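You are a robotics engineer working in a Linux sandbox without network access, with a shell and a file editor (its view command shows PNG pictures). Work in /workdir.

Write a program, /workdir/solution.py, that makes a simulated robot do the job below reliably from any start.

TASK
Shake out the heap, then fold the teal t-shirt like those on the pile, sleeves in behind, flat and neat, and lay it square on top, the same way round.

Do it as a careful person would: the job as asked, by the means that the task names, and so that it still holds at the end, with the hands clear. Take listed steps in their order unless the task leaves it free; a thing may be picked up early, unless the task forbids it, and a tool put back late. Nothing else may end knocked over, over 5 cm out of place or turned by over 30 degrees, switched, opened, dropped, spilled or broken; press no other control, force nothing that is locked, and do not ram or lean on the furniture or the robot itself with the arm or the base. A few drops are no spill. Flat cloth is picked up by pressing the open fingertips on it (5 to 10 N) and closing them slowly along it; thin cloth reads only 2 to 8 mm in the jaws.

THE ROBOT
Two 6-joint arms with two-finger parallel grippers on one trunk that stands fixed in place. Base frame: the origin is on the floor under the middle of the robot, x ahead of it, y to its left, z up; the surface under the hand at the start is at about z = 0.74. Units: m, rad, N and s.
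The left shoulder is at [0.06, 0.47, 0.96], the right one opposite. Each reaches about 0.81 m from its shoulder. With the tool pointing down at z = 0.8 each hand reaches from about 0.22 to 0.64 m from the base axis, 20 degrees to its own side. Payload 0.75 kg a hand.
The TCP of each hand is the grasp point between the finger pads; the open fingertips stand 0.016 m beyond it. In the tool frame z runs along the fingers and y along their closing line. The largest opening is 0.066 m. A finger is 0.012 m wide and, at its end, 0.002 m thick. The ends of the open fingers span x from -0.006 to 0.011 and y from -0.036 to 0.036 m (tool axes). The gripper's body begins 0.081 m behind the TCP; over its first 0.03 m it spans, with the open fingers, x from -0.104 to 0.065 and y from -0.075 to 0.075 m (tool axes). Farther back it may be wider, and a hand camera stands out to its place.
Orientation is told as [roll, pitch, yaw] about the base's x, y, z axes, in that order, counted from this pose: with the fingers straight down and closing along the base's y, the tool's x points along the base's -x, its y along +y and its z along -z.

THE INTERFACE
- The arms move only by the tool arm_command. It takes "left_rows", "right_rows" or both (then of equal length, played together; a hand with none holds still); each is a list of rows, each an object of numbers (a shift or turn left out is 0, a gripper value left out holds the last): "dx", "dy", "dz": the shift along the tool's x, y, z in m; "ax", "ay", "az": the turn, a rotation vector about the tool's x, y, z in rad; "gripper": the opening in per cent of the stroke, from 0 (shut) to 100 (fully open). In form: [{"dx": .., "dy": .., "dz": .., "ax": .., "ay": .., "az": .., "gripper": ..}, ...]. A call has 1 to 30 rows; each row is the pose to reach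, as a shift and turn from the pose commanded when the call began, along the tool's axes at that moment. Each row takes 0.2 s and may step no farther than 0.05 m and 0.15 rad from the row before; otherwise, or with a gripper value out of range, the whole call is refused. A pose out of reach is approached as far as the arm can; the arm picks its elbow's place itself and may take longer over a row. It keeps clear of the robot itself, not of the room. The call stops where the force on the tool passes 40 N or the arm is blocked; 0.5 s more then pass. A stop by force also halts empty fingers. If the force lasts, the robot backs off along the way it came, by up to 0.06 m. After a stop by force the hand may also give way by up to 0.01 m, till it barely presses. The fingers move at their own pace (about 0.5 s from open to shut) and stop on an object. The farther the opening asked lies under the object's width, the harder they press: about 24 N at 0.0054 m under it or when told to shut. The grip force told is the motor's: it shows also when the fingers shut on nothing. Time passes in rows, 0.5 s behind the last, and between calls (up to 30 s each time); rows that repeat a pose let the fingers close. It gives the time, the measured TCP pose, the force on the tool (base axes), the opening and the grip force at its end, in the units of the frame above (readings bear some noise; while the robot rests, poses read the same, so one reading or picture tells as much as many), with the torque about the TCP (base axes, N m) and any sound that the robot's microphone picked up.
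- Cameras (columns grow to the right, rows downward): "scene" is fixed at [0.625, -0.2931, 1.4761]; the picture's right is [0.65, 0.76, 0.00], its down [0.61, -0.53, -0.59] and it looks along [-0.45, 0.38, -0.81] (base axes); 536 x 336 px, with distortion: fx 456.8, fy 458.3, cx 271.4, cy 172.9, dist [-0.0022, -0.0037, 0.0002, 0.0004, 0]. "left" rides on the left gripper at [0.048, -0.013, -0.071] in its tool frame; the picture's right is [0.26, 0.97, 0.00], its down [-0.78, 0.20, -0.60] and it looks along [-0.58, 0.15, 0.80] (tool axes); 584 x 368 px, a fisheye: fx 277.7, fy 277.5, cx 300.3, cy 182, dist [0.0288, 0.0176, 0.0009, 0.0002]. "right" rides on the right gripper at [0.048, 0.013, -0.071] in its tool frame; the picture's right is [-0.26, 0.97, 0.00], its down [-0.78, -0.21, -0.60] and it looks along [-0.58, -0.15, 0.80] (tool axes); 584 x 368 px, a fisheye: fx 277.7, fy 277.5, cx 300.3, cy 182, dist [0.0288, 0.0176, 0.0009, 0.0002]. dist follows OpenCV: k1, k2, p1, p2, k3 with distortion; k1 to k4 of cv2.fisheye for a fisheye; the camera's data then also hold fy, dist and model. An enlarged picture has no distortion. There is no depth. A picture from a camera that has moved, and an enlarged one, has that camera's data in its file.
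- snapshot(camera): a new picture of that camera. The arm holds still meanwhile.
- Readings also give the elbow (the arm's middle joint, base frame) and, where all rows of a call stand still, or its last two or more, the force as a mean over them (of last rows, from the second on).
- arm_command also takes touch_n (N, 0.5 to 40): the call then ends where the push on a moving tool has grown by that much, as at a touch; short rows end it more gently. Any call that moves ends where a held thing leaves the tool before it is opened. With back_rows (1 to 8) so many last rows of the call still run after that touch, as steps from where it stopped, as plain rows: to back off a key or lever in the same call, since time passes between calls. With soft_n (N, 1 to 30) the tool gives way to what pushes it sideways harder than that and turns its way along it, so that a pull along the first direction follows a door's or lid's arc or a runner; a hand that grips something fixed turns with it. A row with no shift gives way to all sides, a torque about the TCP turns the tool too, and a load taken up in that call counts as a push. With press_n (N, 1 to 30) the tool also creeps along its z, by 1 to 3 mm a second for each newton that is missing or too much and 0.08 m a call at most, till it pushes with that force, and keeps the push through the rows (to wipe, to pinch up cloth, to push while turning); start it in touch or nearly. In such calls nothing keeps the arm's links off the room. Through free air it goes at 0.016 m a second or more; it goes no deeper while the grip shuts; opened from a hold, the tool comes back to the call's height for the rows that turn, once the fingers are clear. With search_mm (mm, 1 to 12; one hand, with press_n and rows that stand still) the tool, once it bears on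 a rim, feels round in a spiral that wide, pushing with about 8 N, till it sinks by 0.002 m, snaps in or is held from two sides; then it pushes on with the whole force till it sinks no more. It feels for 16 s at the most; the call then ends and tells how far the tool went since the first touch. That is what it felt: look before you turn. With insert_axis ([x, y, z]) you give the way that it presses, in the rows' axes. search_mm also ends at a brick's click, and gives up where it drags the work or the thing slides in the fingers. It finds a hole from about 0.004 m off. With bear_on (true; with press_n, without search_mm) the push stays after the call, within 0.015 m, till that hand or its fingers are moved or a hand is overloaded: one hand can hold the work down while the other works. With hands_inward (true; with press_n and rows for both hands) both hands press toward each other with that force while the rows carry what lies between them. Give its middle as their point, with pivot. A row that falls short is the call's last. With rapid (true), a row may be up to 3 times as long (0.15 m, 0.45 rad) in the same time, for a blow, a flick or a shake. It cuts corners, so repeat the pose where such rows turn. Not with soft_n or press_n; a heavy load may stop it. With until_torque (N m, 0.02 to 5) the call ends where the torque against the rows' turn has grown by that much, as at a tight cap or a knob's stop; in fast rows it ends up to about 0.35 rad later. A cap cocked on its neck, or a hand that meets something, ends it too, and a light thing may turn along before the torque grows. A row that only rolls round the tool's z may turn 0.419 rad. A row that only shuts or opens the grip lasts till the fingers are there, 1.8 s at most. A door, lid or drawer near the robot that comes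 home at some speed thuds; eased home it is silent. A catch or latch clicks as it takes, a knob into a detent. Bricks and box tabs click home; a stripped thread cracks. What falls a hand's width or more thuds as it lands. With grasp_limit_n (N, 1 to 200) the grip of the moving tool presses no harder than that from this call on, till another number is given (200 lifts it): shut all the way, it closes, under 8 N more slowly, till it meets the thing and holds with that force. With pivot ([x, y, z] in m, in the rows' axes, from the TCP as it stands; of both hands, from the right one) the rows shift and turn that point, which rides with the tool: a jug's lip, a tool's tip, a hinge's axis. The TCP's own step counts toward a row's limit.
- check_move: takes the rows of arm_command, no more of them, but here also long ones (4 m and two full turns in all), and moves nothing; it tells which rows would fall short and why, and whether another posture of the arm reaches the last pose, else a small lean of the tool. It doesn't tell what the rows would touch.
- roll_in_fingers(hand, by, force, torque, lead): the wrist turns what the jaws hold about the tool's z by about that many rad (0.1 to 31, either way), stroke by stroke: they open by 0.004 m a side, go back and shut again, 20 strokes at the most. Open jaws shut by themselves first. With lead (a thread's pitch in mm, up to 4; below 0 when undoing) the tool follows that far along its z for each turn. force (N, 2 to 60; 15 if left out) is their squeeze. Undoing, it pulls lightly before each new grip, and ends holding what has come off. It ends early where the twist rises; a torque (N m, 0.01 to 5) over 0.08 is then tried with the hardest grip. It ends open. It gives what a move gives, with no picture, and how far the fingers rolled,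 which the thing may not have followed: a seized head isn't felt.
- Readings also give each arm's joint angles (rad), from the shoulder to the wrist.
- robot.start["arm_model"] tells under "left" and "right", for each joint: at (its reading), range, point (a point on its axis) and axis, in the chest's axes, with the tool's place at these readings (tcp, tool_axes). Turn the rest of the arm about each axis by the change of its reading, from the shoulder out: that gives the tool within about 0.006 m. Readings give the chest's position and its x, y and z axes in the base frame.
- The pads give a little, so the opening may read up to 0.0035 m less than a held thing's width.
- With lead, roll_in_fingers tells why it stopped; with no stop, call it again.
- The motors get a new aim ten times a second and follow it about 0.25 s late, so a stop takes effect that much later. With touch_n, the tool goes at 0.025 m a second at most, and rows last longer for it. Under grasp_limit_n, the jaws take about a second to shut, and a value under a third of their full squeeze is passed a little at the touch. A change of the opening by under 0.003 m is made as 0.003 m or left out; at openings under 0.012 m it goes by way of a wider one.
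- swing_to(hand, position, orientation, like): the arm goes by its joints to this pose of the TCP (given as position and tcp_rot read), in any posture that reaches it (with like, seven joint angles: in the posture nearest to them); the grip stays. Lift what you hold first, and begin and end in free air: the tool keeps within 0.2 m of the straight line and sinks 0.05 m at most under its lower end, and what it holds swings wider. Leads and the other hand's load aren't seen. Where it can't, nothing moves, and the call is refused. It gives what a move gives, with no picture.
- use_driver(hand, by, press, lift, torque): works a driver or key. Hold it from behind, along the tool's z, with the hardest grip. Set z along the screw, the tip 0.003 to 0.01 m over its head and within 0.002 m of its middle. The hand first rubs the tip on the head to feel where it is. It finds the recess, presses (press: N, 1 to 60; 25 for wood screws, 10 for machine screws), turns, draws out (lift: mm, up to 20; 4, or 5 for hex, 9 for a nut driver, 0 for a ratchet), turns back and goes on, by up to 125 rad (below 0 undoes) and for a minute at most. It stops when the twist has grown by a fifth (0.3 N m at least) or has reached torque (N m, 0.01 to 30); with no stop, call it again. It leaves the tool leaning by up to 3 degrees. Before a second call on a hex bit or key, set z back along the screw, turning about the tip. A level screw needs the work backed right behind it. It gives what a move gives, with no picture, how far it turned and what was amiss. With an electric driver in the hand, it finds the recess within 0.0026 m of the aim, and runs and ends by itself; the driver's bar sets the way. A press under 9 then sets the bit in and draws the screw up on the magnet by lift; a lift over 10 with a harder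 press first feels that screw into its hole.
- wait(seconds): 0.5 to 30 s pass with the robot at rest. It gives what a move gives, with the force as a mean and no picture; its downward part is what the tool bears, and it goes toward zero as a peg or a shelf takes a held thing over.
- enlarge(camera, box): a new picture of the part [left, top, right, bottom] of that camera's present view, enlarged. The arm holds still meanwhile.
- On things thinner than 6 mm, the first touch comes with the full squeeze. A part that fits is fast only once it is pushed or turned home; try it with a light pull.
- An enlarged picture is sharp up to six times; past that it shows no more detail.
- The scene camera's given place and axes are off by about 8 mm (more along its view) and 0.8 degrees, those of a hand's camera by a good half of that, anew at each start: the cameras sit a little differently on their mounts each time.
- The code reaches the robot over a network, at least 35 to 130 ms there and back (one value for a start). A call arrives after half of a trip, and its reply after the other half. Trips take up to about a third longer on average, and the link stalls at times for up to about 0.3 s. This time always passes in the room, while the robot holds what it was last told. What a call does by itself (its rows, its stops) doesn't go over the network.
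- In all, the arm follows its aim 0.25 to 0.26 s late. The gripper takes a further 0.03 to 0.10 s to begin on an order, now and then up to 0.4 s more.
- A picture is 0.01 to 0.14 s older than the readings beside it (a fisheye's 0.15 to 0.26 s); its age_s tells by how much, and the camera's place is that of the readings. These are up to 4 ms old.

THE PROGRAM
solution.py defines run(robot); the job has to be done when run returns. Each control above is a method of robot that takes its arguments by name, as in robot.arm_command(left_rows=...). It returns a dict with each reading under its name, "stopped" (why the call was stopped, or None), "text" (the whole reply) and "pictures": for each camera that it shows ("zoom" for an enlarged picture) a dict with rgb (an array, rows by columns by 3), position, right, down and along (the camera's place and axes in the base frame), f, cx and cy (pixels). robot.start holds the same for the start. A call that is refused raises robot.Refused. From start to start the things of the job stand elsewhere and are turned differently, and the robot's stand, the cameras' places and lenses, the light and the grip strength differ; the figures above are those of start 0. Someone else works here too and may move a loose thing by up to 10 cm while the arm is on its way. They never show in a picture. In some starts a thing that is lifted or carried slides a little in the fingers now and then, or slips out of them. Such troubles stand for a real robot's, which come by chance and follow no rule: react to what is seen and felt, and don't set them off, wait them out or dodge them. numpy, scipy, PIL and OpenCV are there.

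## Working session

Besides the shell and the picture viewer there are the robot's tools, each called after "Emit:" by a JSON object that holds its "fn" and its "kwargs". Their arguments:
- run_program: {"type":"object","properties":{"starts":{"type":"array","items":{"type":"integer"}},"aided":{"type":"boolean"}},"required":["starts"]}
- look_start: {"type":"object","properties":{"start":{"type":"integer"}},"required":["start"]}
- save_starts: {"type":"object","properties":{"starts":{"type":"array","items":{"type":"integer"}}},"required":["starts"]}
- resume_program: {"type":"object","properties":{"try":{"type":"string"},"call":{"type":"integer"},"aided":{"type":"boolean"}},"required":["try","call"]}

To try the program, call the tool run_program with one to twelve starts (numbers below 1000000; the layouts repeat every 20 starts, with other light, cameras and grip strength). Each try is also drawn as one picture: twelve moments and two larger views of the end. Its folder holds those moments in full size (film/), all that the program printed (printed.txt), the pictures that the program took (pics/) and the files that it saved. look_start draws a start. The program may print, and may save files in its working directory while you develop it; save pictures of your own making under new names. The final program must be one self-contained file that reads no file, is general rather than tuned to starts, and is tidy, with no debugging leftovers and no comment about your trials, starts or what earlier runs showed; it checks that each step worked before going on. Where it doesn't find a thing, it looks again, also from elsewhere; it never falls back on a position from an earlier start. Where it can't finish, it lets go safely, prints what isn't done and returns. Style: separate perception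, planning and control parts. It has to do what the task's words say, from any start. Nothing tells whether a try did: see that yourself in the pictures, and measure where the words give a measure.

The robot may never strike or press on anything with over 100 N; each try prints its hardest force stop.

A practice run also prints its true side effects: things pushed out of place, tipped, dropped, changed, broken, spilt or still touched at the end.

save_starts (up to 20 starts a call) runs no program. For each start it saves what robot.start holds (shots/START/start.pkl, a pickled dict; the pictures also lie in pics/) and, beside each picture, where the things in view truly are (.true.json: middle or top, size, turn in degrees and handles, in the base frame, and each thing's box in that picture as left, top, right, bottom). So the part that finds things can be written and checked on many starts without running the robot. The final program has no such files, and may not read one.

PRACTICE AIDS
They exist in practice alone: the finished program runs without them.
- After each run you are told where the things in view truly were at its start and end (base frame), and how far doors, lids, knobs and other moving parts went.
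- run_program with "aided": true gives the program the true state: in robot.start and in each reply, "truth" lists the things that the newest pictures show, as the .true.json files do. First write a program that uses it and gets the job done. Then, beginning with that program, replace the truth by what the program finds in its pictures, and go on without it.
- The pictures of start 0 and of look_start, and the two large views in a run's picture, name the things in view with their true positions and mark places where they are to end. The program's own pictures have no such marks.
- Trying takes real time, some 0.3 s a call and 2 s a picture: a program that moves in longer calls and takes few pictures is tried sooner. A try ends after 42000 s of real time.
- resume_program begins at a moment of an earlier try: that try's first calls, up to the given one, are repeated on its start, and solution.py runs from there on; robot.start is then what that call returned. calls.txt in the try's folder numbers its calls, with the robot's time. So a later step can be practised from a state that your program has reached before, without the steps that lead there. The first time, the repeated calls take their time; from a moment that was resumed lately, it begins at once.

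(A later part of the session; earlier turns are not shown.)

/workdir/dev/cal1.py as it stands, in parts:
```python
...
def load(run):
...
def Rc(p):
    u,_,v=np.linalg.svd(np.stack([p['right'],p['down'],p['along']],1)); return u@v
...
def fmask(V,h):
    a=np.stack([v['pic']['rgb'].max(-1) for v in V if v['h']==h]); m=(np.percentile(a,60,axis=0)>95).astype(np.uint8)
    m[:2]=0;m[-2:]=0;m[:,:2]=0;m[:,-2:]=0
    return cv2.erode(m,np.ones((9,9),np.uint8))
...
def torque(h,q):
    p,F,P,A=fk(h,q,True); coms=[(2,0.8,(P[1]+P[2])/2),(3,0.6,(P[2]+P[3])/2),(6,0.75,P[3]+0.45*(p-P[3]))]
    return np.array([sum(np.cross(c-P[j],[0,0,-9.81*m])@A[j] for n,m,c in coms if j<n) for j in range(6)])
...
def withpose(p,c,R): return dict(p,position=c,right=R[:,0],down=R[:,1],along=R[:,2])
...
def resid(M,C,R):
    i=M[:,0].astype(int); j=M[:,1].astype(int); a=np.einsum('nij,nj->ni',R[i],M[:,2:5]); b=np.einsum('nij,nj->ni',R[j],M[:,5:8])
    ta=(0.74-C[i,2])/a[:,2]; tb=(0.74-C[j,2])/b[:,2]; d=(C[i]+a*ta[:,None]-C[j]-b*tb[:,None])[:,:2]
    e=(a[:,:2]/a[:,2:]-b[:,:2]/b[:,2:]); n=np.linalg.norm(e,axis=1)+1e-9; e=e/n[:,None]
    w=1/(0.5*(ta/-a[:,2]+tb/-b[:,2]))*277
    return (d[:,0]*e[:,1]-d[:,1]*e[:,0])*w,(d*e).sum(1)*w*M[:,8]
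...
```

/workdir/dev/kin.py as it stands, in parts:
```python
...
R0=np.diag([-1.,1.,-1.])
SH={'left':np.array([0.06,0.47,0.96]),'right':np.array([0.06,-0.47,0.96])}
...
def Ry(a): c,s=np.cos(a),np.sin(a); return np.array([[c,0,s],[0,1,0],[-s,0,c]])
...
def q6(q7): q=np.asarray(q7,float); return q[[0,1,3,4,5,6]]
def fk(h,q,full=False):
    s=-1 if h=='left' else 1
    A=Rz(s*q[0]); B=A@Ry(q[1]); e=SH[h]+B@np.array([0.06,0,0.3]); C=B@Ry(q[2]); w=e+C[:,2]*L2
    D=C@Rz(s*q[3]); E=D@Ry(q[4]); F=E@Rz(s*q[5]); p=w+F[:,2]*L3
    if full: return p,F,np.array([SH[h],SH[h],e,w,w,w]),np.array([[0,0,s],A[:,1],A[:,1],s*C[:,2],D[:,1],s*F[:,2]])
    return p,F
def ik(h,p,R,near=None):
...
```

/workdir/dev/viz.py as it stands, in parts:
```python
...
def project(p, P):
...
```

View /workdir/m16.png

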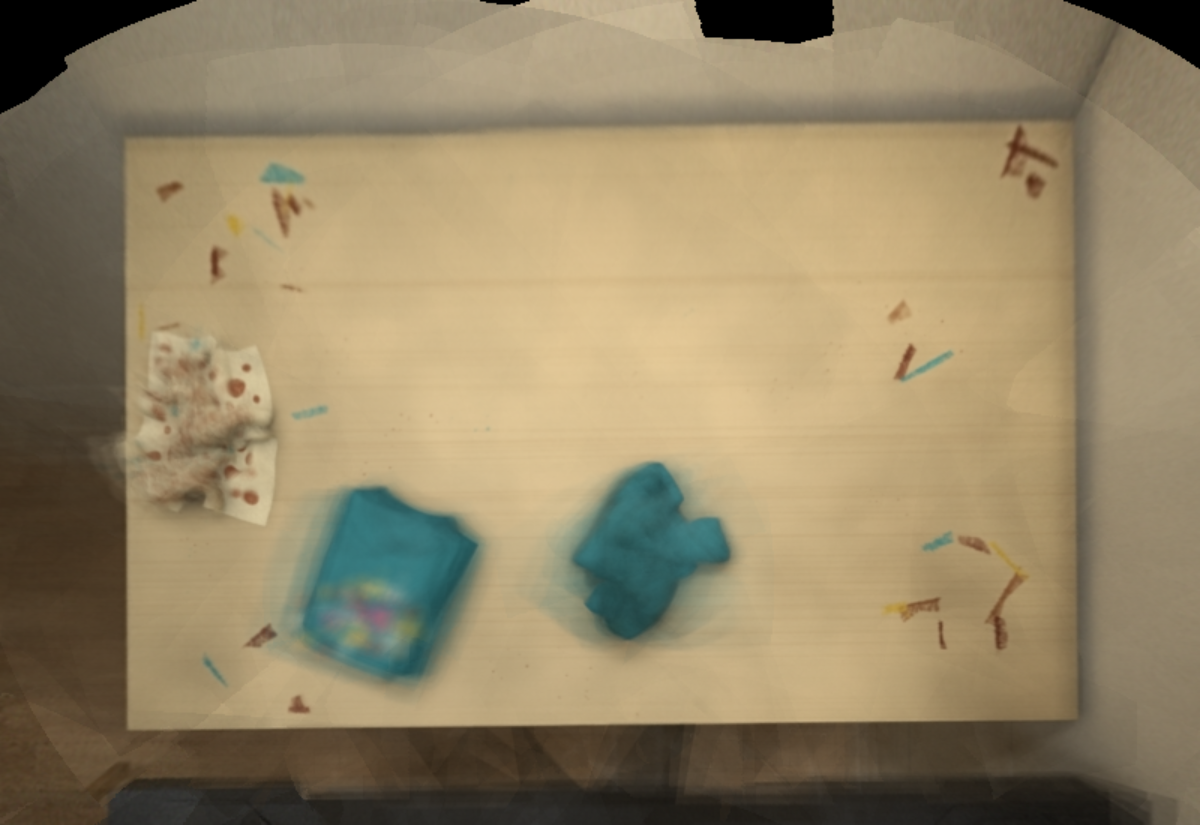

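```bash
cd /workdir; cat > dev/sag.py <<'EOF'
import sys; sys.path.insert(0,'dev')
from cal1 import *
for run in ('5','16','10','7'):
    s,log=pickle.load(open(f'runs/004_start{run}/log.pkl','rb')); D=[]; prev={h:None for h in SH}
    for i,l in enumerate(log):
        if len(l)==4:
            h=l[1]['hand']; qm=q6(log[i+1][2][h+'_joint angles']); qc=ik(h,*l[3],near=qm)
            if prev[h] is not None: D.append((qm-qc,torque(h,qm),np.sign(qc-prev[h]),fk(h,qm)[0]-l[3][0]))
            prev[h]=qc
    e,t,sg,dp=[np.array(a) for a in zip(*D)]
    print(run,'dp mean',dp.mean(0),'sd',dp.std(0))
    for j in range(6):
        A=np.c_[np.ones(len(e)),t[:,j],sg[:,j]]; x=np.linalg.lstsq(A,e[:,j],rcond=1e-6)[0]; print('  ',j,x,'res',(e[:,j]-A@x).std().round(4),'tau',t[:,j].min().round(2),t[:,j].max().round(2))
EOF
python3 dev/sag.py
```

```text
5 dp mean [ 0.0004 -0.0001 -0.0106] sd [0.0027 0.002  0.0035]
   0 [-0.0003  0.     -0.0034] res 0.0027 tau 0.0 0.0
   1 [ 0.0001  0.0032 -0.0105] res 0.0028 tau 2.02 7.75
   2 [-0.018   0.0084 -0.0086] res 0.0036 tau 2.36 3.45
   3 [-0.0008  0.0123 -0.002 ] res 0.0032 tau -0.41 0.26
   4 [ 0.0006  0.0022 -0.0021] res 0.003 tau -0.05 0.34
   5 [-0.0008 -0.     -0.0067] res 0.0034 tau -0.0 0.0
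16 dp mean [ 0.0002 -0.0002 -0.0106] sd [0.0026 0.0019 0.0037]
   0 [ 0.0004  0.     -0.0034] res 0.0028 tau 0.0 0.0
   1 [ 0.0003  0.0033 -0.0113] res 0.0039 tau 2.02 7.76
   2 [-0.0178  0.0081 -0.0071] res 0.0049 tau 2.36 3.45
   3 [-0.0007  0.0184 -0.0012] res 0.0031 tau -0.41 0.26
   4 [ 0.0011  0.0106 -0.0009] res 0.0036 tau -0.05 0.35
   5 [-0.0003  0.     -0.006 ] res 0.0036 tau -0.0 0.0
10 dp mean [ 0.0002 -0.0002 -0.0106] sd [0.0026 0.002  0.0032]
   0 [ 0.0003  0.     -0.003 ] res 0.0023 tau 0.0 0.0
   1 [-0.0013  0.0036 -0.0108] res 0.0032 tau 2.02 7.75
   2 [-0.0101  0.0054 -0.0067] res 0.0057 tau 2.37 3.45
   3 [ 0.0002  0.0088 -0.0022] res 0.003 tau -0.41 0.26
   4 [ 0.002   0.0009 -0.0006] res 0.0039 tau -0.06 0.35
   5 [-0.0008  0.     -0.006 ] res 0.0032 tau -0.0 0.0
7 dp mean [ 0.0004 -0.0002 -0.0107] sd [0.0027 0.0022 0.0035]
   0 [-0.      0.     -0.0037] res 0.0027 tau 0.0 0.0
   1 [-0.0002  0.0035 -0.0106] res 0.0027 tau 2.03 7.76
   2 [-0.0218  0.0092 -0.0071] res 0.0047 tau 2.37 3.45
   3 [-0.0002  0.0146 -0.0019] res 0.003 tau -0.41 0.26
   4 [ 0.0008  0.0083 -0.0008] res 0.0037 tau -0.06 0.35
   5 [-0.0009 -0.     -0.0057] res 0.0032 tau -0.0 0.0
```

```bash
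mkdir -p /workdir/src; cd /workdir; cat > src/10_kin.py <<'EOF'
import cv2
import numpy as np
from scipy import ndimage
from scipy.optimize import least_squares
from scipy.spatial import cKDTree
from scipy.spatial.transform import Rotation

TABLE_Z = 0.74
HANDS = ("left", "right")


class Trouble(Exception):
    """A step did not work out."""


# ======================================================================================
# Geometry and kinematics
# ======================================================================================

TOOL_DOWN = np.diag([-1.0, 1.0, -1.0])
TIP = 0.016  # the fingertips stand this far beyond the TCP
UP = np.array([0.0, 0.0, 1.0])


def unit(v):
    v = np.asarray(v, float)
    return v / max(np.linalg.norm(v), 1e-12)


def heading(v):
    return float(np.arctan2(v[1], v[0]))


def direction(angle):
    return np.array([np.cos(angle), np.sin(angle)])


def normal(v):
    """The plane vector v turned a quarter turn to the left."""
    return np.array([-v[1], v[0]])


def wrap(angle, period=2 * np.pi):
    return (angle + period / 2) % period - period / 2


def above(xy, height):
    return np.array([xy[0], xy[1], TABLE_Z + height])


def rot_y(a):
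    c, s = np.cos(a), np.sin(a)
    return np.array([[c, 0, s], [0, 1, 0], [-s, 0, c]])


def rot_z(a):
    c, s = np.cos(a), np.sin(a)
    return np.array([[c, -s, 0], [s, c, 0], [0, 0, 1]])


def rot_about(vector):
    return cv2.Rodrigues(np.asarray(vector, float))[0]


def rot_vector(matrix):
    return Rotation.from_matrix(matrix).as_rotvec()


def tool_axes(yaw, lean=0.0):
    """Fingers down, leaning toward the heading yaw, closing level and across it."""
    return rot_z(yaw) @ rot_y(-lean) @ TOOL_DOWN


class Linkage:
    """Forward and inverse kinematics of one arm."""

    UPPER, CRANK, FOREARM, HAND = 0.3, 0.06, 0.3, 0.1997
    JOINTS = [0, 1, 3, 4, 5, 6]  # the readings that belong to real joints
    LOW = np.array([-2.9, -1.7, 0.5, -2.6, 0.12, -2.95])
    HIGH = np.array([2.9, 1.18, 3.0, 2.6, 2.08, 2.95])

    def __init__(self, hand):
        self.sense = -1.0 if hand == "left" else 1.0
        self.shoulder = np.array([0.06, -0.47 * self.sense, 0.96])

    def frames(self, q):
        """Elbow, wrist, TCP and tool axes at the joint angles q."""
        upper = rot_z(self.sense * q[0]) @ rot_y(q[1])
        elbow = self.shoulder + upper @ [self.CRANK, 0, self.UPPER]
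        fore = upper @ rot_y(q[2])
        wrist = elbow + fore[:, 2] * self.FOREARM
        axes = fore @ rot_z(self.sense * q[3]) @ rot_y(q[4]) @ rot_z(self.sense * q[5])
        return elbow, wrist, wrist + axes[:, 2] * self.HAND, axes

    def forward(self, q):
        return self.frames(q)[2:]

    def inverse(self, position, axes):
        w = position - axes[:, 2] * self.HAND - self.shoulder
        upper, crank = np.hypot(self.UPPER, self.CRANK), np.arctan2(self.CRANK, self.UPPER)
        cosine = (w @ w - upper ** 2 - self.FOREARM ** 2) / (2 * upper * self.FOREARM)
        bend = np.arccos(np.clip(cosine, -1, 1))
        rise = np.arctan2(np.hypot(w[0], w[1]), w[2]) - np.arctan2(
            self.FOREARM * np.sin(bend), upper + self.FOREARM * np.cos(bend))
        yaw = heading(w)
        m = (rot_z(yaw) @ rot_y(rise + bend)).T @ axes
        return np.array([self.sense * yaw, rise - crank, bend + crank,
                         self.sense * np.arctan2(m[1, 2], m[0, 2]),
                         np.arccos(np.clip(m[2, 2], -1, 1)),
                         self.sense * np.arctan2(m[2, 1], -m[2, 0])])

    def reaches(self, position, axes):
        q = self.inverse(position, axes)
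        return bool(np.all(q > self.LOW) and np.all(q < self.HIGH))

    def lean_to_reach(self, position, axes):
        """The tool axes, leaned away from the shoulder just as far as the position needs."""
        def stretched(candidate):
            q = self.inverse(position, candidate)
            return q[2] < self.LOW[2] or q[4] > self.HIGH[4]

        if not stretched(axes):
            return axes
        outward = unit(position - self.shoulder)
        turn = unit(np.cross(axes[:, 2], outward)) * np.arccos(axes[:, 2] @ outward)
        low, high = 0.0, 1.0
        for _ in range(10):
            middle = (low + high) / 2
            low, high = (middle, high) if stretched(rot_about(turn * middle) @ axes) else (low, middle)
        return rot_about(turn * high) @ axes

    def sag(self, q):
        """How far the soft shoulder and elbow yield to the weight of the arm."""
        elbow, wrist, tcp, _ = self.frames(q)
        outward = np.append(direction(self.sense * q[0]), 0)
        levers = np.array([(self.shoulder + elbow) / 2, (elbow + wrist) / 2,
                           wrist + 0.45 * (tcp - wrist)]) @ outward
        weights = np.array([7.8, 5.9, 7.4])
        at_shoulder = weights @ (levers - self.shoulder @ outward)
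        at_elbow = weights[1:] @ (levers[1:] - elbow @ outward)
        return np.array([0, 0.0034 * at_shoulder, 0.0022 * at_elbow, 0, 0, 0])


LINKAGE = {hand: Linkage(hand) for hand in HANDS}
EOF
cat > src/20_control.py <<'EOF'


# ======================================================================================
# Control
# ======================================================================================

FRICTION_LAG = np.array([0.0034, 0.0107, 0.0075, 0.002, 0.001, 0.006])
STROKE = 0.066


class Arm:
    """What is known of one arm: its calibration, its readings and its last command."""

    def __init__(self, hand):
        self.hand = hand
        self.linkage = LINKAGE[hand]
        self.offsets = np.zeros(6)  # true joint angles less the readings
        self.mount = np.zeros(6)  # turn and shift of the camera on its mount
        self.lag = np.zeros(6)  # how far the joints trail their aim
        self.joints = self.width = self.force = None
        self.command = None  # commanded TCP position and axes, in the terms of the readings
        self.sure = False  # whether the command is known rather than guessed
        self.goal = None  # the true pose that the command stands for

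    def read(self, reply):
        self.joints = np.array(reply[self.hand + "_joint angles"])[Linkage.JOINTS]
        self.width = reply[self.hand + "_width"]
        self.force = np.array(reply[self.hand + "_wrist_force"])

    def pose(self):
        return self.linkage.forward(self.joints + self.offsets)

    def tip(self):
        position, axes = self.pose()
        return position + TIP * axes[:, 2]

    def guess_command(self):
        self.command = self.linkage.forward(self.joints - self.linkage.sag(self.joints) + self.lag)
        self.goal = self.pose()

    def rows_for(self, poses):
        """Rows that take the true TCP through the poses, allowing for sag and friction."""
        origin, axes = self.command
        previous = self.linkage.inverse(*self.goal)
        rows = []
        for pose in poses:
            q = self.linkage.inverse(*pose)
            self.lag = np.clip(self.lag + q - previous, -FRICTION_LAG, FRICTION_LAG)
            previous = q
            self.command = self.linkage.forward(q - self.offsets - self.linkage.sag(q) + self.lag)
            step = np.append(axes.T @ (self.command[0] - origin), rot_vector(axes.T @ self.command[1]))
            rows.append(dict(zip(("dx", "dy", "dz", "ax", "ay", "az"), map(float, step))))
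        self.goal = poses[-1]
        return rows


def sample_paths(arms, paths, speed, turn_rate):
    """Poses, one a row, that lead the fingertips of the hands through their waypoints in step.

    A waypoint is (fingertip position, tool axes); axes of None keep those before.
    """
    fine = {}
    for hand, waypoints in paths.items():
        position, axes = arms[hand].goal
        tip = position + TIP * axes[:, 2]
        fine[hand] = [(position, axes)]
        for next_tip, next_axes in waypoints:
            next_axes = axes if next_axes is None else next_axes
            turn = rot_vector(axes.T @ next_axes)
            for share in np.linspace(0, 1, 13 if len(waypoints) < 6 else 5)[1:]:
                point = tip + share * (next_tip - tip)
                wanted = axes @ rot_about(turn * share)
                leaned = LINKAGE[hand].lean_to_reach(point - TIP * wanted[:, 2], wanted)
                leaned = LINKAGE[hand].lean_to_reach(point - TIP * leaned[:, 2], leaned)
                fine[hand].append((point - TIP * leaned[:, 2], leaned))
            tip, axes = np.asarray(next_tip, float), next_axes
    cost = np.max([[max(np.linalg.norm(b[0] - a[0]) / speed,
                        np.linalg.norm(rot_vector(a[1].T @ b[1])) / turn_rate)
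                    for a, b in zip(poses, poses[1:])] for poses in fine.values()], axis=0)
    clock = np.append(0, np.cumsum(cost + 1e-9))
    count = max(1, int(np.ceil(clock[-1] / 0.2)))
    places = np.interp(np.arange(1, count + 1) / count * clock[-1], clock, np.arange(len(clock)))
    sampled = {hand: [] for hand in paths}
    for place in places:
        i = min(int(place), len(clock) - 2)
        for hand, poses in fine.items():
            (p, a), (q, b) = poses[i], poses[i + 1]
            sampled[hand].append((p + (place - i) * (q - p),
                                  a @ rot_about((place - i) * rot_vector(a.T @ b))))
    return sampled


class Body:
    """Moves the hands in true base coordinates."""

    def __init__(self, robot):
        self.robot = robot
        self.arms = {hand: Arm(hand) for hand in HANDS}
        self.read(robot.start)
        for arm in self.arms.values():
            arm.guess_command()

    def read(self, reply):
        for arm in self.arms.values():
            arm.read(reply)

    def send(self, rows, **options):
        """Plays rows; tells whether they ran to their end."""
        reply = self.robot.arm_command(**{hand + "_rows": r for hand, r in rows.items()}, **options)
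        self.read(reply)
        whole = not reply["stopped"] and "as far as the arm can" not in reply["text"]
        exact = whole and "press_n" not in options
        for hand in rows:
            arm = self.arms[hand]
            if not (exact and arm.sure):
                arm.guess_command()
            arm.sure = exact and (arm.sure or arm.tip()[2] > TABLE_Z + 0.015)
        return whole

    def move(self, paths, speed=0.2, opening=None, rapid=False):
        """Leads the fingertips through waypoints, both hands in step."""
        poses = sample_paths(self.arms, paths, speed, 1.9 if rapid else 0.64)
        count = len(next(iter(poses.values())))
        size = int(np.ceil(count / np.ceil(count / 30)))
        for first in range(0, count, size):
            rows = {hand: self.arms[hand].rows_for(poses[hand][first:first + size]) for hand in paths}
            for hand, width in (opening or {}).items():
                rows[hand][0]["gripper"] = 100 * width / STROKE
            if not self.send(rows, **({"rapid": True} if rapid else {})):
                raise Trouble("an arm was stopped on its way")

    def travel(self, goals, opening=None):
        """Brisk move of empty hands, each to one pose."""
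        self.move({hand: [goal] for hand, goal in goals.items()}, 0.45, opening, rapid=True)

    def grip(self, hands, width):
        self.send({hand: [{"gripper": 100 * width / STROKE}] for hand in hands})

    def wait(self, seconds):
        self.read(self.robot.wait(seconds=seconds))

    def picture(self, hand):
        return View(hand, self.arms[hand].joints, self.robot.snapshot(camera=hand)["pictures"][hand])
EOF
cat > dev/choose_views.py <<'EOF'
import sys; sys.path.insert(0,'dev')
from cal1 import *
exec(open('src/10_kin.py').read())
s,V=load('runs/004_start16'); fm={h:fmask(V,h) for h in SH}
pickle.dump(fm,open('dev/fm.pkl','wb'))
p0={h:s['pictures'][h] for h in SH}
def cam(h,p,R):
    q=q6(s[h+'_joint angles']); a,F=fk(h,q); D=R@F.T; pic=p0[h]
    return withpose(pic,p+D@(pic['position']-a),D@Rc(pic))
def cover(h,p,R,Gs):
    uv=project(cam(h,p,R),Gs).astype(np.float32); return cv2.remap(fm[h],uv[...,0],uv[...,1],cv2.INTER_NEAREST)>0
if __name__=='__main__':
    xs=np.arange(0.2,0.82,0.02); ys=np.arange(-0.56,0.16,0.02); Gs=np.stack([*np.meshgrid(xs,ys,indexing='ij')],-1); Gs=np.dstack([Gs,np.full(Gs.shape[:2],0.74)])
    rng=np.random.default_rng(0)
    for h in SH:
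        res=[]
        for i in range(60000):
            p=np.array([rng.uniform(0.2,0.7),rng.uniform(-0.5,0.3),rng.uniform(1.1,1.6)])
            yaw=rng.uniform(-3.1,3.1); R=LINKAGE[h].lean_to_reach(p,tool_axes(yaw))
            if not LINKAGE[h].reaches(p,R): continue
            c=cam(h,p,R); d=Gs-c['position']; ob=np.hypot(d[...,0],d[...,1])/-d[...,2]
            cv=cover(h,p,R,Gs); res.append(((cv/(1+0.5*ob**2)).mean(),cv.mean(),*p,yaw,np.arccos(-R[2,2]),*c['position']))
        res=np.array(sorted(res,reverse=True)); print(h); print(res[:8]); 
        rad=np.arctan2(res[:,3]-SH[h][1],res[:,2]-0.06); print(res[np.abs(res[:,5]-rad)<0.9][:5])
EOF
python3 dev/choose_views.py
```

```text
left
[[0.7939 0.9507 0.2663 0.0323 1.3888 1.5264 1.1188 0.2376 0.0665 1.4634]
 [0.7831 0.94   0.2431 0.0582 1.4358 1.538  1.2498 0.2129 0.1021 1.5045]
 [0.7754 0.94   0.2237 0.0627 1.4703 1.555  1.3842 0.1943 0.1167 1.5318]
 [0.7703 0.9444 0.2763 0.1154 1.4072 1.6274 1.0446 0.2468 0.1414 1.4847]
 [0.7699 0.9498 0.2586 0.0973 1.3894 1.4492 0.9767 0.2277 0.1184 1.4679]
 [0.7676 0.9435 0.2308 0.1436 1.4729 1.6846 1.2717 0.2009 0.1886 1.541 ]
 [0.7633 0.9203 0.2893 0.0156 1.3292 1.4249 0.9382 0.2601 0.0346 1.4089]
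 [0.7627 0.9319 0.2705 0.0823 1.3689 1.4859 0.9282 0.2426 0.1002 1.4493]]
[[ 0.6449  0.9113  0.2955  0.1876  1.2519 -1.7282  0.2124  0.2817  0.2478  1.3131]
 [ 0.6448  0.9265  0.3032  0.1925  1.2432 -1.6309  0.1825  0.2856  0.2504  1.3056]
 [ 0.6413  0.9848  0.2369  0.2797  1.3112 -1.6565  0.3718  0.2129  0.3455  1.3627]
 [ 0.6407  0.9167  0.2682  0.1676  1.2601 -1.6113  0.2446  0.2487  0.2292  1.3183]
 [ 0.6366  0.9059  0.2829  0.1803  1.2406 -1.6467  0.1673  0.2672  0.2381  1.3036]]
right
[[ 0.8489  0.9713  0.2171 -0.2137  1.4187 -1.4414  0.908   0.1836 -0.2255  1.4979]
 [ 0.8463  0.9543  0.274  -0.2     1.3984 -1.5746  0.8703  0.2417 -0.2056  1.4788]
 [ 0.8343  0.9543  0.202  -0.2643  1.4613 -1.639   1.0857  0.1664 -0.2883  1.5368]
 [ 0.8314  0.9283  0.355  -0.1987  1.3378 -1.5696  0.6862  0.3262 -0.1859  1.4188]
 [ 0.8261  0.9346  0.271  -0.3364  1.4078 -1.8395  0.7868  0.2416 -0.3253  1.4888]
 [ 0.8222  0.9274  0.3193 -0.1947  1.3394 -1.4178  0.6378  0.2887 -0.1804  1.4194]
 [ 0.8209  0.9427  0.2145 -0.1681  1.4212 -1.3798  0.977   0.1802 -0.1874  1.4986]
 [ 0.8189  0.9507  0.202  -0.2774  1.3939 -1.3059  0.7006  0.1672 -0.2709  1.4732]]
[[ 0.6661  0.8315  0.2148 -0.2271  1.2652  0.4286  0.2026  0.158  -0.2489  1.3272]
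 [ 0.6655  0.828   0.202  -0.1302  1.2764  0.3824  0.3073  0.1443 -0.1569  1.3355]
 [ 0.6645  0.8414  0.2111 -0.2186  1.2788  0.5588  0.2552  0.1548 -0.2496  1.3373]
 [ 0.6634  0.8163  0.2345 -0.1996  1.2319  0.2319  0.0932  0.1803 -0.2056  1.2996]
 [ 0.6622  0.8217  0.2332 -0.125   1.2349  0.3207  0.1753  0.1774 -0.1407  1.2997]]
```

```bash
cd /workdir; cat > dev/choose_cal.py <<'EOF'
import sys; sys.path.insert(0,'dev')
from cal1 import *
M,x,V=pickle.load(open('runs/004_start16/cal.pkl','rb'))
idx=np.r_[0:6,12:18,18:24,30:36]; sig=np.tile(np.r_[[0.012]*3,[0.04,0.025,0.04],[0.005]*3,[0.004]*3],2)
def poses(x):
    o=[pose(v,(y:=x[18*(v['h']=='right'):][:18])[:6]+y[6:12]*v['tau'],y[12:15],y[15:18]) for v in V]
    return np.array([a for a,b in o]),np.array([b for a,b in o])
r=np.array(resid(M,*poses(x))); M=M[np.hypot(*r)<1.5]; r0=np.array(resid(M,*poses(x)))
J=[];T=[]
W=[('left',[0.35,0.05]),('left',[0.6,0.05]),('left',[0.45,0.3]),('right',[0.3,-0.3]),('right',[0.65,-0.3]),('right',[0.45,-0.05])]
def tcp(x): return np.concatenate([fk(h,ik(h,np.r_[p,0.76],Ry(-0.5)@R0) +x[18*(h=='right'):][:6])[0] for h,p in W if ik(h,np.r_[p,0.76],Ry(-0.5)@R0) is not None])
for i in idx:
    y=x.copy(); y[i]+=1e-5; J.append((np.array(resid(M,*poses(y)))-r0)/1e-5); T.append((tcp(y)-tcp(x))/1e-5)
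J=np.array(J); T=np.array(T).T; n=len(V); H=np.zeros((n,n,24,24))
for i in range(n):
    for j in range(i+1,n):
        k=(M[:,0]==i)&(M[:,1]==j)
        if k.any(): A=J[:,:,k].reshape(24,-1); H[i,j]=A@A.T/(1+k.sum()/15)
def score(S):
    C=np.linalg.inv(H[np.ix_(S,S)].sum((0,1))/0.5**2+np.diag(sig**-2.)); return np.sqrt(np.trace(T@C@T.T)/len(T))
print('all',score(list(range(n))),'none',score([0]))
S=[0,1]
for k in range(16):
    h='left' if k%2 else 'right'
    b=min((score(S+[i]),i) for i in range(n) if i not in S and V[i]['h']==h); S.append(b[1]); v=V[b[1]]; print(round(b[0],4),b[1],h,v['fk'][0],v['q'].round(2))
EOF
python3 dev/choose_cal.py
```

```text
all 0.0001054690359401598 none 0.007091312282502481
0.0041 40 right [ 0.4048 -0.1556  1.144 ] [0.7  0.44 0.67 0.1  1.95 0.66]
0.0029 19 left [0.4622 0.2467 1.0627] [0.46 0.31 1.15 0.12 1.62 0.8 ]
0.0024 34 right [ 0.336  -0.1561  1.1937] [0.59 0.06 1.18 0.58 1.64 0.64]
0.0018 20 left [0.507 0.137 0.947] [ 0.78  0.58  1.16 -0.44  1.21  2.5 ]
0.0013 28 right [ 0.5283 -0.1793  0.9095] [0.43 0.8  0.87 0.36 1.52 1.74]
0.0009 7 left [0.38   0.0421 0.9136] [ 1.05  0.45  1.52 -0.46  0.86 -0.78]
0.0007 39 right [ 0.4094 -0.0768  1.1622] [ 0.87  0.53  0.48 -0.08  1.78  1.18]
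0.0005 16 left [0.4902 0.1837 1.0935] [0.57 0.64 0.48 0.06 1.92 0.2 ]
0.0005 42 right [ 0.4717 -0.2106  1.0329] [ 0.57  0.27  1.32 -0.02  1.3  -2.31]
0.0004 8 left [0.2903 0.1448 1.0524] [ 0.92  0.13  1.43  0.08  1.58 -0.15]
0.0003 36 right [ 0.4929 -0.1065  0.9465] [ 0.48  0.74  0.96  0.69  1.43 -0.11]
0.0003 12 left [0.2974 0.343  1.2467] [ 0.23 -0.34  1.33  0.37  1.85  1.88]
0.0003 41 right [ 0.5156 -0.4141  0.896 ] [ 0.3   0.22  2.01 -0.87  0.57 -0.9 ]
0.0003 11 left [0.4736 0.3846 1.0386] [ 0.34 -0.09  1.85 -0.38  0.92 -2.  ]
0.0002 31 right [ 0.5548 -0.4089  0.9105] [ 0.07  0.5   1.37  0.13  1.2  -1.63]
0.0002 4 left [0.456  0.2245 0.9072] [0.31 0.36 1.74 0.74 1.   0.18]
```

```bash
cd /workdir; cat > src/15_vision.py <<'EOF'


# ======================================================================================
# Perception: cameras and their calibration
# ======================================================================================

class Grid:
    """A plan of the table as a picture: rows run toward the robot, columns to its right."""

    def __init__(self, x_range, y_range, step):
        self.corner, self.step = np.array([x_range[1], y_range[1]]), step
        rows, columns = (np.arange(round((b - a) / step)) for a, b in (x_range, y_range))
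        self.xy = (self.corner - step * np.stack(np.meshgrid(rows, columns, indexing="ij"), -1))
        self.shape = self.xy.shape[:2]

    def cells(self, xy):
        return (self.corner - np.asarray(xy)) / self.step

    def points(self, cells):
        return self.corner - np.asarray(cells) * self.step

    def sample(self, values, xy, order=1):
        cells = np.moveaxis(self.cells(xy), -1, 0)
        return ndimage.map_coordinates(values, cells, order=order, mode="nearest")

    def fill(self, polygon):
        mask = np.zeros(self.shape, np.uint8)
        cv2.fillPoly(mask, [np.round(self.cells(polygon)[:, ::-1] * 16).astype(np.int32)], 1, shift=4)
        return mask > 0

    def outline(self, mask):
        contours = cv2.findContours(mask.astype(np.uint8), cv2.RETR_EXTERNAL, cv2.CHAIN_APPROX_NONE)[0]
        return self.points(max(contours, key=cv2.contourArea)[:, 0, ::-1])

    def disc(self, radius):
        size = 2 * max(1, round(radius / self.step)) + 1
        return cv2.getStructuringElement(cv2.MORPH_ELLIPSE, (size, size))

    def morph(self, mask, operation, radius):
        return cv2.morphologyEx(mask.astype(np.uint8), operation, self.disc(radius)) > 0

    def area(self, mask):
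        return float(np.sum(mask)) * self.step ** 2


class View:
    """A picture of a hand camera with the place it was taken from."""

    def __init__(self, hand, joints, picture):
        self.hand, self.joints, self.rgb = hand, joints, picture["rgb"]
        self.focal = np.array([picture["f"], picture.get("fy", picture["f"])])
        self.centre = np.array([picture["cx"], picture["cy"]])
        self.fisheye = picture.get("model") == "fisheye"
        self.distortion = np.array(picture["dist"][:4]) if self.fisheye else None
        u, _, v = np.linalg.svd(np.stack([picture[k] for k in ("right", "down", "along")], 1))
        self.position, self.axes = np.array(picture["position"]), u @ v
        tcp, tool = LINKAGE[hand].forward(joints)
        self.in_tool = tool.T @ (self.position - tcp), tool.T @ self.axes
        self.clear = np.ones(self.rgb.shape[:2], np.uint8)  # 0 where the fingers hide the room

    def place(self, offsets, mount):
        tcp, tool = LINKAGE[self.hand].forward(self.joints + offsets)
        self.position = tcp + tool @ (self.in_tool[0] + mount[3:])
        self.axes = tool @ rot_about(mount[:3]) @ self.in_tool[1]

    def spread(self, angle):
        return 1 + angle ** 2 * np.polyval(self.distortion[::-1], angle ** 2)

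    def project(self, points):
        local = ((points - self.position) @ self.axes).astype(np.float32)
        off_axis = np.hypot(local[..., 0], local[..., 1]) + 1e-9
        angle = np.minimum(np.arctan2(off_axis, local[..., 2]), 1.45)
        radius = angle * self.spread(angle) if self.fisheye else np.tan(angle)
        return (local[..., :2] * (radius / off_axis)[..., None] * self.focal + self.centre).astype(np.float32)

    def rays(self, pixels):
        """Directions of the pixels in the camera's own axes."""
        flat = (np.asarray(pixels, float) - self.centre) / self.focal
        radius = np.linalg.norm(flat, axis=-1) + 1e-12
        angle = np.arctan(radius)
        for _ in range(8 if self.fisheye else 0):
            angle = radius / self.spread(angle)
        return np.concatenate([flat * (np.sin(angle) / radius)[..., None], np.cos(angle)[..., None]], -1)

    def plan(self, grid, height):
        """The picture laid on a level above the table: colours, detail (pixels a metre), pixels."""
        points = np.dstack([grid.xy, np.full(grid.shape, TABLE_Z + height)])
        pixels = self.project(points)
        seen = cv2.remap(self.clear, pixels, None, cv2.INTER_NEAREST)
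        sight = points - self.position
        detail = seen * self.focal[0] * -sight[..., 2] / np.sum(sight ** 2, -1)
        return cv2.remap(self.rgb, pixels, None, cv2.INTER_CUBIC), detail.astype(np.float32), pixels


def clear_of_fingers(views):
    """The pixels that the open fingers leave free: those that are bright in many of the views."""
    brightness = np.percentile([view.rgb.max(-1) for view in views], 70, axis=0)
    bright = (brightness > 0.5 * np.percentile(brightness, 85)).astype(np.uint8)
    bright = cv2.morphologyEx(bright, cv2.MORPH_OPEN, np.ones((5, 5), np.uint8))
    labels = ndimage.label(bright)[0]
    largest = labels == np.argmax(np.bincount(labels[labels > 0]))
    return cv2.erode(ndimage.binary_fill_holes(largest).astype(np.uint8), np.ones((7, 7), np.uint8),
                     borderValue=0)


class Texture:
    """The fine markings of the table and of what lies on it, as one view shows them from above."""

    GRID = Grid((0.2, 1.1), (-0.7, 0.7), 0.002)
    HALF = 10  # half the side of a patch, in cells

    def __init__(self, view):
        self.view = view
        colours, detail, self.pixels = view.plan(self.GRID, 0.0)
        seen = (detail > 150).astype(np.float32)
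        shades = np.log(colours.astype(np.float32) + 12)
        mean = cv2.GaussianBlur(shades * seen[..., None], (0, 0), 6) / (
            cv2.GaussianBlur(seen, (0, 0), 6)[..., None] + 1e-3)
        self.relief = ((cv2.GaussianBlur(shades, (0, 0), 1.2) - mean) * seen[..., None]).astype(np.float16)
        side = 2 * self.HALF + 1
        self.inside = cv2.erode(seen.astype(np.uint8), np.ones((side, side), np.uint8), borderValue=0)
        grey = self.relief.astype(np.float32).sum(-1)
        strengths = np.sort(cv2.cornerEigenValsAndVecs(grey, 9, 3)[..., :2], -1)
        distinct = (strengths[..., 0] > 0.12 * strengths[..., 1]) & (strengths[..., 0] > 1e-4)
        marks = cv2.goodFeaturesToTrack(grey, 70, 5e-4, 12, blockSize=9,
                                        mask=self.inside * distinct.astype(np.uint8))
        self.marks = [] if marks is None else marks[:, 0].astype(int)
        wood = is_wood(colours).astype(np.float32)
        self.on_wood = cv2.blur(wood, (side, side)) > 0.7

    def matches(self, other, reach):
        """For marks found again in the other view: both rays, and whether the mark is on the table."""
        half, found = self.HALF, []
        for x, y in self.marks:
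            left, top = max(0, x - reach - half), max(0, y - reach - half)
            window = np.s_[top:y + reach + half + 1, left:x + reach + half + 1]
            inside = other.inside[window][half:-half, half:-half]
            if not inside.any():
                continue
            patch = self.relief[y - half:y + half + 1, x - half:x + half + 1]
            score = inside * cv2.matchTemplate(other.relief[window].astype(np.float32),
                                               patch.astype(np.float32), cv2.TM_CCOEFF_NORMED)
            _, best, _, (i, j) = cv2.minMaxLoc(score)
            if best < 0.75 or min(i, j) < 1 or inside[j - 1:j + 2, i - 1:i + 2].sum() < 9:
                continue
            fine = [(c - a) / (2 * (2 * b - a - c) + 1e-6)
                    for a, b, c in (score[j - 1:j + 2, i], score[j, i - 1:i + 2])]
            score[max(0, j - 5):j + 6, max(0, i - 5):i + 6] = 0
            if score.max() < best - 0.1:
                cell = [[top + half + j + fine[0]], [left + half + i + fine[1]]]
                pixel = [ndimage.map_coordinates(other.pixels[..., k], cell, order=1)[0] for k in (0, 1)]
                found.append([*self.view.rays(self.pixels[y, x]), *other.view.rays(pixel),
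                              self.on_wood[y, x]])
        return found


def calibrate(views):
    """Joint offsets and camera mount of each arm that make the views agree, and the share that do."""
    spread = np.tile([0.012, 0.012, 0.012, 0.04, 0.025, 0.04] + [0.005] * 3 + [0.004] * 3, 2)

    def split(values):
        return {hand: (part[:6], part[6:]) for hand, part in zip(HANDS, values.reshape(2, 12))}

    def disagreement(values):
        errors = split(values)
        for view in views:
            view.place(*errors[view.hand])
        positions = np.array([view.position for view in views])
        axes = np.array([view.axes for view in views])
        spots, slopes, ranges = [], [], []
        for index, rays in ((pairs[:, 0], matches[:, :3]), (pairs[:, 1], matches[:, 3:6])):
            sight = np.einsum("nij,nj->ni", axes[index], rays)
            length = (TABLE_Z - positions[index, 2]) / sight[:, 2]
            spots.append(positions[index, :2] + sight[:, :2] * length[:, None])
            slopes.append(sight[:, :2] / sight[:, 2:])
            ranges.append(-length / sight[:, 2])
        gap = (spots[0] - spots[1]) * (2 * views[0].focal[0] / (ranges[0] + ranges[1]))[:, None]
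        parallax = slopes[0] - slopes[1]
        parallax /= np.linalg.norm(parallax, axis=1, keepdims=True) + 1e-9
        return np.array([gap[:, 0] * parallax[:, 1] - gap[:, 1] * parallax[:, 0],
                         np.sum(gap * parallax, 1) * matches[:, 6]])

    values = np.zeros(24)
    for reach, tolerances in ((45, (12, 6, 3, 2)), (14, (2, 1, 0.7))):
        textures = [Texture(view) for view in views]
        found = [[i, j, *match] for j, b in enumerate(textures) for i, a in enumerate(textures[:j])
                 for match in a.matches(b, reach)]
        if len(found) < 40:
            return split(values), 0.0
        pairs, matches = np.array(found)[:, :2].astype(int), np.array(found)[:, 2:]
        for tolerance in np.repeat(tolerances, 3):
            weights = 1 / np.sqrt(tolerance ** 2 + np.sum(disagreement(values) ** 2, 0))
            values = least_squares(lambda v: np.append(disagreement(v) * weights, v / spread),
                                   values, x_scale=spread, max_nfev=3).x
        agreeing = np.mean(np.hypot(*disagreement(values)) < 2)
    return split(values), float(agreeing)


def is_teal(rgb):
    red, green, blue = np.moveaxis(rgb.astype(np.float32), -1, 0)
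    return np.minimum(green, 1.15 * blue) > 1.25 * red + 3


def is_wood(rgb):
    red, green, blue = np.moveaxis(rgb.astype(np.float32), -1, 0)
    return (red > 1.22 * blue) & (green > 0.68 * red) & (red > 0.92 * green) & (red > 50)
EOF
cat > src/30_look.py <<'EOF'


CALIBRATION_POSTURES = np.array([
    [0.70, 0.40, 0.70, 0.10, 1.95, 0.66], [0.23, -0.34, 1.33, 0.37, 1.85, 1.88],
    [0.72, 0.50, 1.16, -0.44, 1.21, 2.50], [0.48, 0.62, 1.00, 0.69, 1.43, -0.11],
    [0.95, 0.30, 1.50, -0.46, 0.90, -0.78], [0.57, 0.27, 1.32, 0.00, 1.30, -2.31],
    [0.34, -0.09, 1.80, -0.38, 0.92, -2.00], [0.10, 0.00, 1.40, 0.00, 1.60, -0.60]])


class Eyes:
    def __init__(self, body):
        self.body = body
        self.clear = {}

    def take(self, hand):
        view = self.body.picture(hand)
        view.place(self.body.arms[hand].offsets, self.body.arms[hand].mount)
        view.clear = self.clear.get(hand, view.clear)
        return view

    def calibrate(self):
        body, views = self.body, []
        body.travel({hand: parked(hand) for hand in HANDS})
        for hand in HANDS:
            own = []
            for pose in [overlook(hand)] + [tip_pose(*LINKAGE[hand].forward(q)) for q in CALIBRATION_POSTURES]:
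                body.travel({hand: pose})
                body.wait(0.5)
                own.append(self.take(hand))
            body.travel({hand: parked(hand)})
            self.clear[hand] = clear_of_fingers(own)
            for view in own:
                view.clear = self.clear[hand]
            views += own
        errors, agreeing = calibrate(views)
        for hand, arm in body.arms.items():
            arm.offsets, arm.mount = errors[hand]
            arm.goal = arm.pose()
        return views, agreeing


def tip_pose(position, axes):
    return position + TIP * axes[:, 2], axes


def parked(hand):
    return np.array([0.3, -0.45 * LINKAGE[hand].sense, 1.12]), tool_axes(0.0)


def overlook(hand):
    position, yaw = {"left": ([0.27, 0.08, 1.38], 1.5), "right": ([0.27, -0.22, 1.39], -1.55)}[hand]
    return tip_pose(np.array(position), LINKAGE[hand].lean_to_reach(np.array(position), tool_axes(yaw)))
EOF
python3 - <<'EOF'
import re
s=open('/workdir/src/20_control.py').read()
old=s[s.index('    def travel('):s.index('    def grip(')]
new='''    def travel(self, goals, opening=None):
        """Brisk move of empty hands, each by its joints to one pose, never lower than its ends."""
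        paths = {}
        for hand, (tip, axes) in goals.items():
            linkage, start = LINKAGE[hand], self.arms[hand].goal
            axes = linkage.lean_to_reach(tip - TIP * axes[:, 2], axes)
            ends = linkage.inverse(*start), linkage.inverse(tip - TIP * axes[:, 2], axes)
            paths[hand] = [tip_pose(*linkage.forward(q)) for q in np.linspace(*ends, 9)[1:]]
            for point, _ in paths[hand]:
                point[2] = max(point[2], min(tip[2], tip_pose(*start)[0][2]))
        self.move(paths, 0.5, opening, rapid=True)

'''
open('/workdir/src/20_control.py','w').write(s.replace(old,new))
EOF
cat > dev/harness.py <<'EOF'


# ---- development harness ----
import os, pickle, time, json, traceback
np.set_printoptions(precision=3, suppress=True, linewidth=200)
class Rec:
    def __init__(s, robot, n0=0):
        s._r=robot; s.start=robot.start; s.Refused=robot.Refused; s.n=n0; s.f=open('log.txt','w'); s.clock=0; s.t0=time.time(); s.truth=robot.start.get('truth'); s.pf=open('log.pkl','wb')
    def __getattr__(s,name):
        def f(**k):
            t=time.time(); o=getattr(s._r,name)(**k); s.n+=1; s.clock=o.get('clock',s.clock)
            if o.get('truth'): s.truth=o['truth']
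            hs=[h for h in HANDS if h+'_rows' in k]
            line=f"{s.n} {name} t={s.clock} real={time.time()-t:.0f} "+' '.join(f"{a}={v}" for a,v in k.items() if 'rows' not in a)+(f" STOP={o['stopped']}" if o.get('stopped') else '')
            for h in hs: line+=f" | {h[0]} n={len(k[h+'_rows'])} {o[h+'_position']} F={o[h+'_wrist_force']} w={o[h+'_width']}"
            extra=[l for l in o['text'].split('\n') if not l.startswith(('clock','left_','right_','chest','left joints','right joints','taken'))]
            s.f.write(line+' '+' ; '.join(extra)+'\n'); s.f.flush()
            pickle.dump((s.n,name,k,{a:v for a,v in o.items() if a not in('pictures','text')}),s.pf); s.pf.flush()
            return o
        return f
    def note(s,*a): s.f.write('  # '+' '.join(str(x) for x in a)+'\n'); s.f.flush()
    def shirt(s):
        for t in s.truth or []:
            if t['name']=='teal t-shirt': return t
def checkpoint(obj,body):
    r=body.robot; body.robot=None
    pickle.dump({'arms':{h:{k:v for k,v in a.__dict__.items() if k!='linkage'} for h,a in body.arms.items()},'obj':obj},open(f'state_{r.n}.pkl','wb')); body.robot=r; r.note('checkpoint',r.n)
def restore(robot,run,n):
    d=pickle.load(open(f'/workdir/runs/{run}/state_{n}.pkl','rb')); body=Body.__new__(Body); body.robot=Rec(robot,n); body.arms={h:Arm(h) for h in HANDS}
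    for h in HANDS: body.arms[h].__dict__.update(d['arms'][h])
    return body,d['obj']
DG=Grid((0.14,0.94),(-0.68,0.52),0.002)
def mosaic(views,grid=DG,height=0.004):
    acc=0;w=0
    for v in views:
        c,d,_=v.plan(grid,height); d=(d/300)**4; acc=acc+c*d[...,None]; w=w+d
    return (acc/np.maximum(w,1e-9)[...,None]).astype(np.uint8)
def draw(rgb,grid=DG,pts=(),lines=(),text=''):
    im=np.ascontiguousarray(rgb[...,::-1])
    for x in np.arange(-1,1.2,0.1):
        r,c=np.round(grid.cells([x,x])).astype(int)
        if 0<=r<im.shape[0]: im[r,::8]=255; cv2.putText(im,'%.1f'%x,(0,r),0,0.35,(0,255,255))
        if 0<=c<im.shape[1]: im[::8,c]=255; cv2.putText(im,'%.1f'%x,(c,10),0,0.35,(0,255,255))
    for L,col in lines: cv2.polylines(im,[np.round(grid.cells(np.array(L)[:,:2])[:,::-1]).astype(np.int32)],True,col,1)
    for p,col in pts: cv2.circle(im,tuple(int(v) for v in grid.cells(np.array(p[:2]))[::-1]),4,col,1 if col!=(0,0,255) else 2)
    cv2.putText(im,text,(25,im.shape[0]-8),0,0.5,(255,255,255)); return im
def truth_pts(r):
    t=r.shirt()
    return [] if not t else [(p,c) for p,c in zip(t['own_corners']+[t['neck']],[(0,255,0),(0,255,0),(255,0,255),(255,0,255),(0,255,255)])]
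def save_views(r,views,tag,**k):
    pickle.dump(([v.__dict__ for v in views],r.truth),open(f'views_{r.n:03d}_{tag}.pkl','wb'))
    cv2.imwrite(f'top_{r.n:03d}_{tag}.jpg',draw(mosaic(views),pts=truth_pts(r)+k.get('pts',[]),lines=k.get('lines',()),text=f'{r.n} {tag}'))
def load_views(path):
    L,t=pickle.load(open(path,'rb')); out=[]
    for d in L: v=View.__new__(View); v.__dict__.update(d); out.append(v)
    return out,t
EOF
cat > dev/b.sh <<'EOF'
#!/bin/bash
cd /workdir; cat src/[0-9]*.py dev/harness.py "$1" > solution.py; python3 -m py_compile solution.py && echo built
EOF
chmod +x dev/b.sh
cat > dev/e1.py <<'EOF'
def pinch(body,goals,width=0.04,force=6,nclose=6):
    body.travel({h:(above(xy,0.12),R) for h,(xy,R) in goals.items()},{h:width for h in goals})
    body.move({h:[(above(xy,0.004),R)] for h,(xy,R) in goals.items()})
    body.robot.note('tips',[body.arms[h].tip() for h in goals])
    body.send({h:[{},{},{},{}] for h in goals},press_n=force)
    body.robot.note('tips',[body.arms[h].tip() for h in goals])
    body.send({h:[{'gripper':100*w/STROKE} for w in np.linspace(width,0,nclose+1)[1:]] for h in goals})
    body.robot.note('tips',[body.arms[h].tip() for h in goals])
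def run(robot):
    r=Rec(robot); r.note(os.getcwd(),os.path.exists('/workdir/src'),os.cpu_count())
    body=Body(r); eyes=Eyes(body)
    t=time.time(); views,ag=eyes.calibrate(); r.note('cal',ag,time.time()-t,[(a.offsets,a.mount) for a in body.arms.values()])
    save_views(r,views,'cal')
    body.travel({h:overlook(h) for h in HANDS}); save_views(r,[eyes.take(h) for h in HANDS],'over')
    checkpoint(eyes.clear,body)
    body.travel({h:parked(h) for h in HANDS})
    for h,xy,lean in (('left',(0.3,0.1),0),('left',(0.66,0.1),0.7),('right',(0.3,-0.3),0),('right',(0.65,-0.3),0.4)):
        R=tool_axes(heading(np.array(xy)-LINKAGE[h].shoulder[:2]),lean)
        pinch(body,{h:(xy,R)}); body.move({h:[(above(xy,0.15),None)]},opening={h:0.066}); r.note(body.arms[h].tip())
EOF
dev/b.sh dev/e1.py
```

```text
built
```

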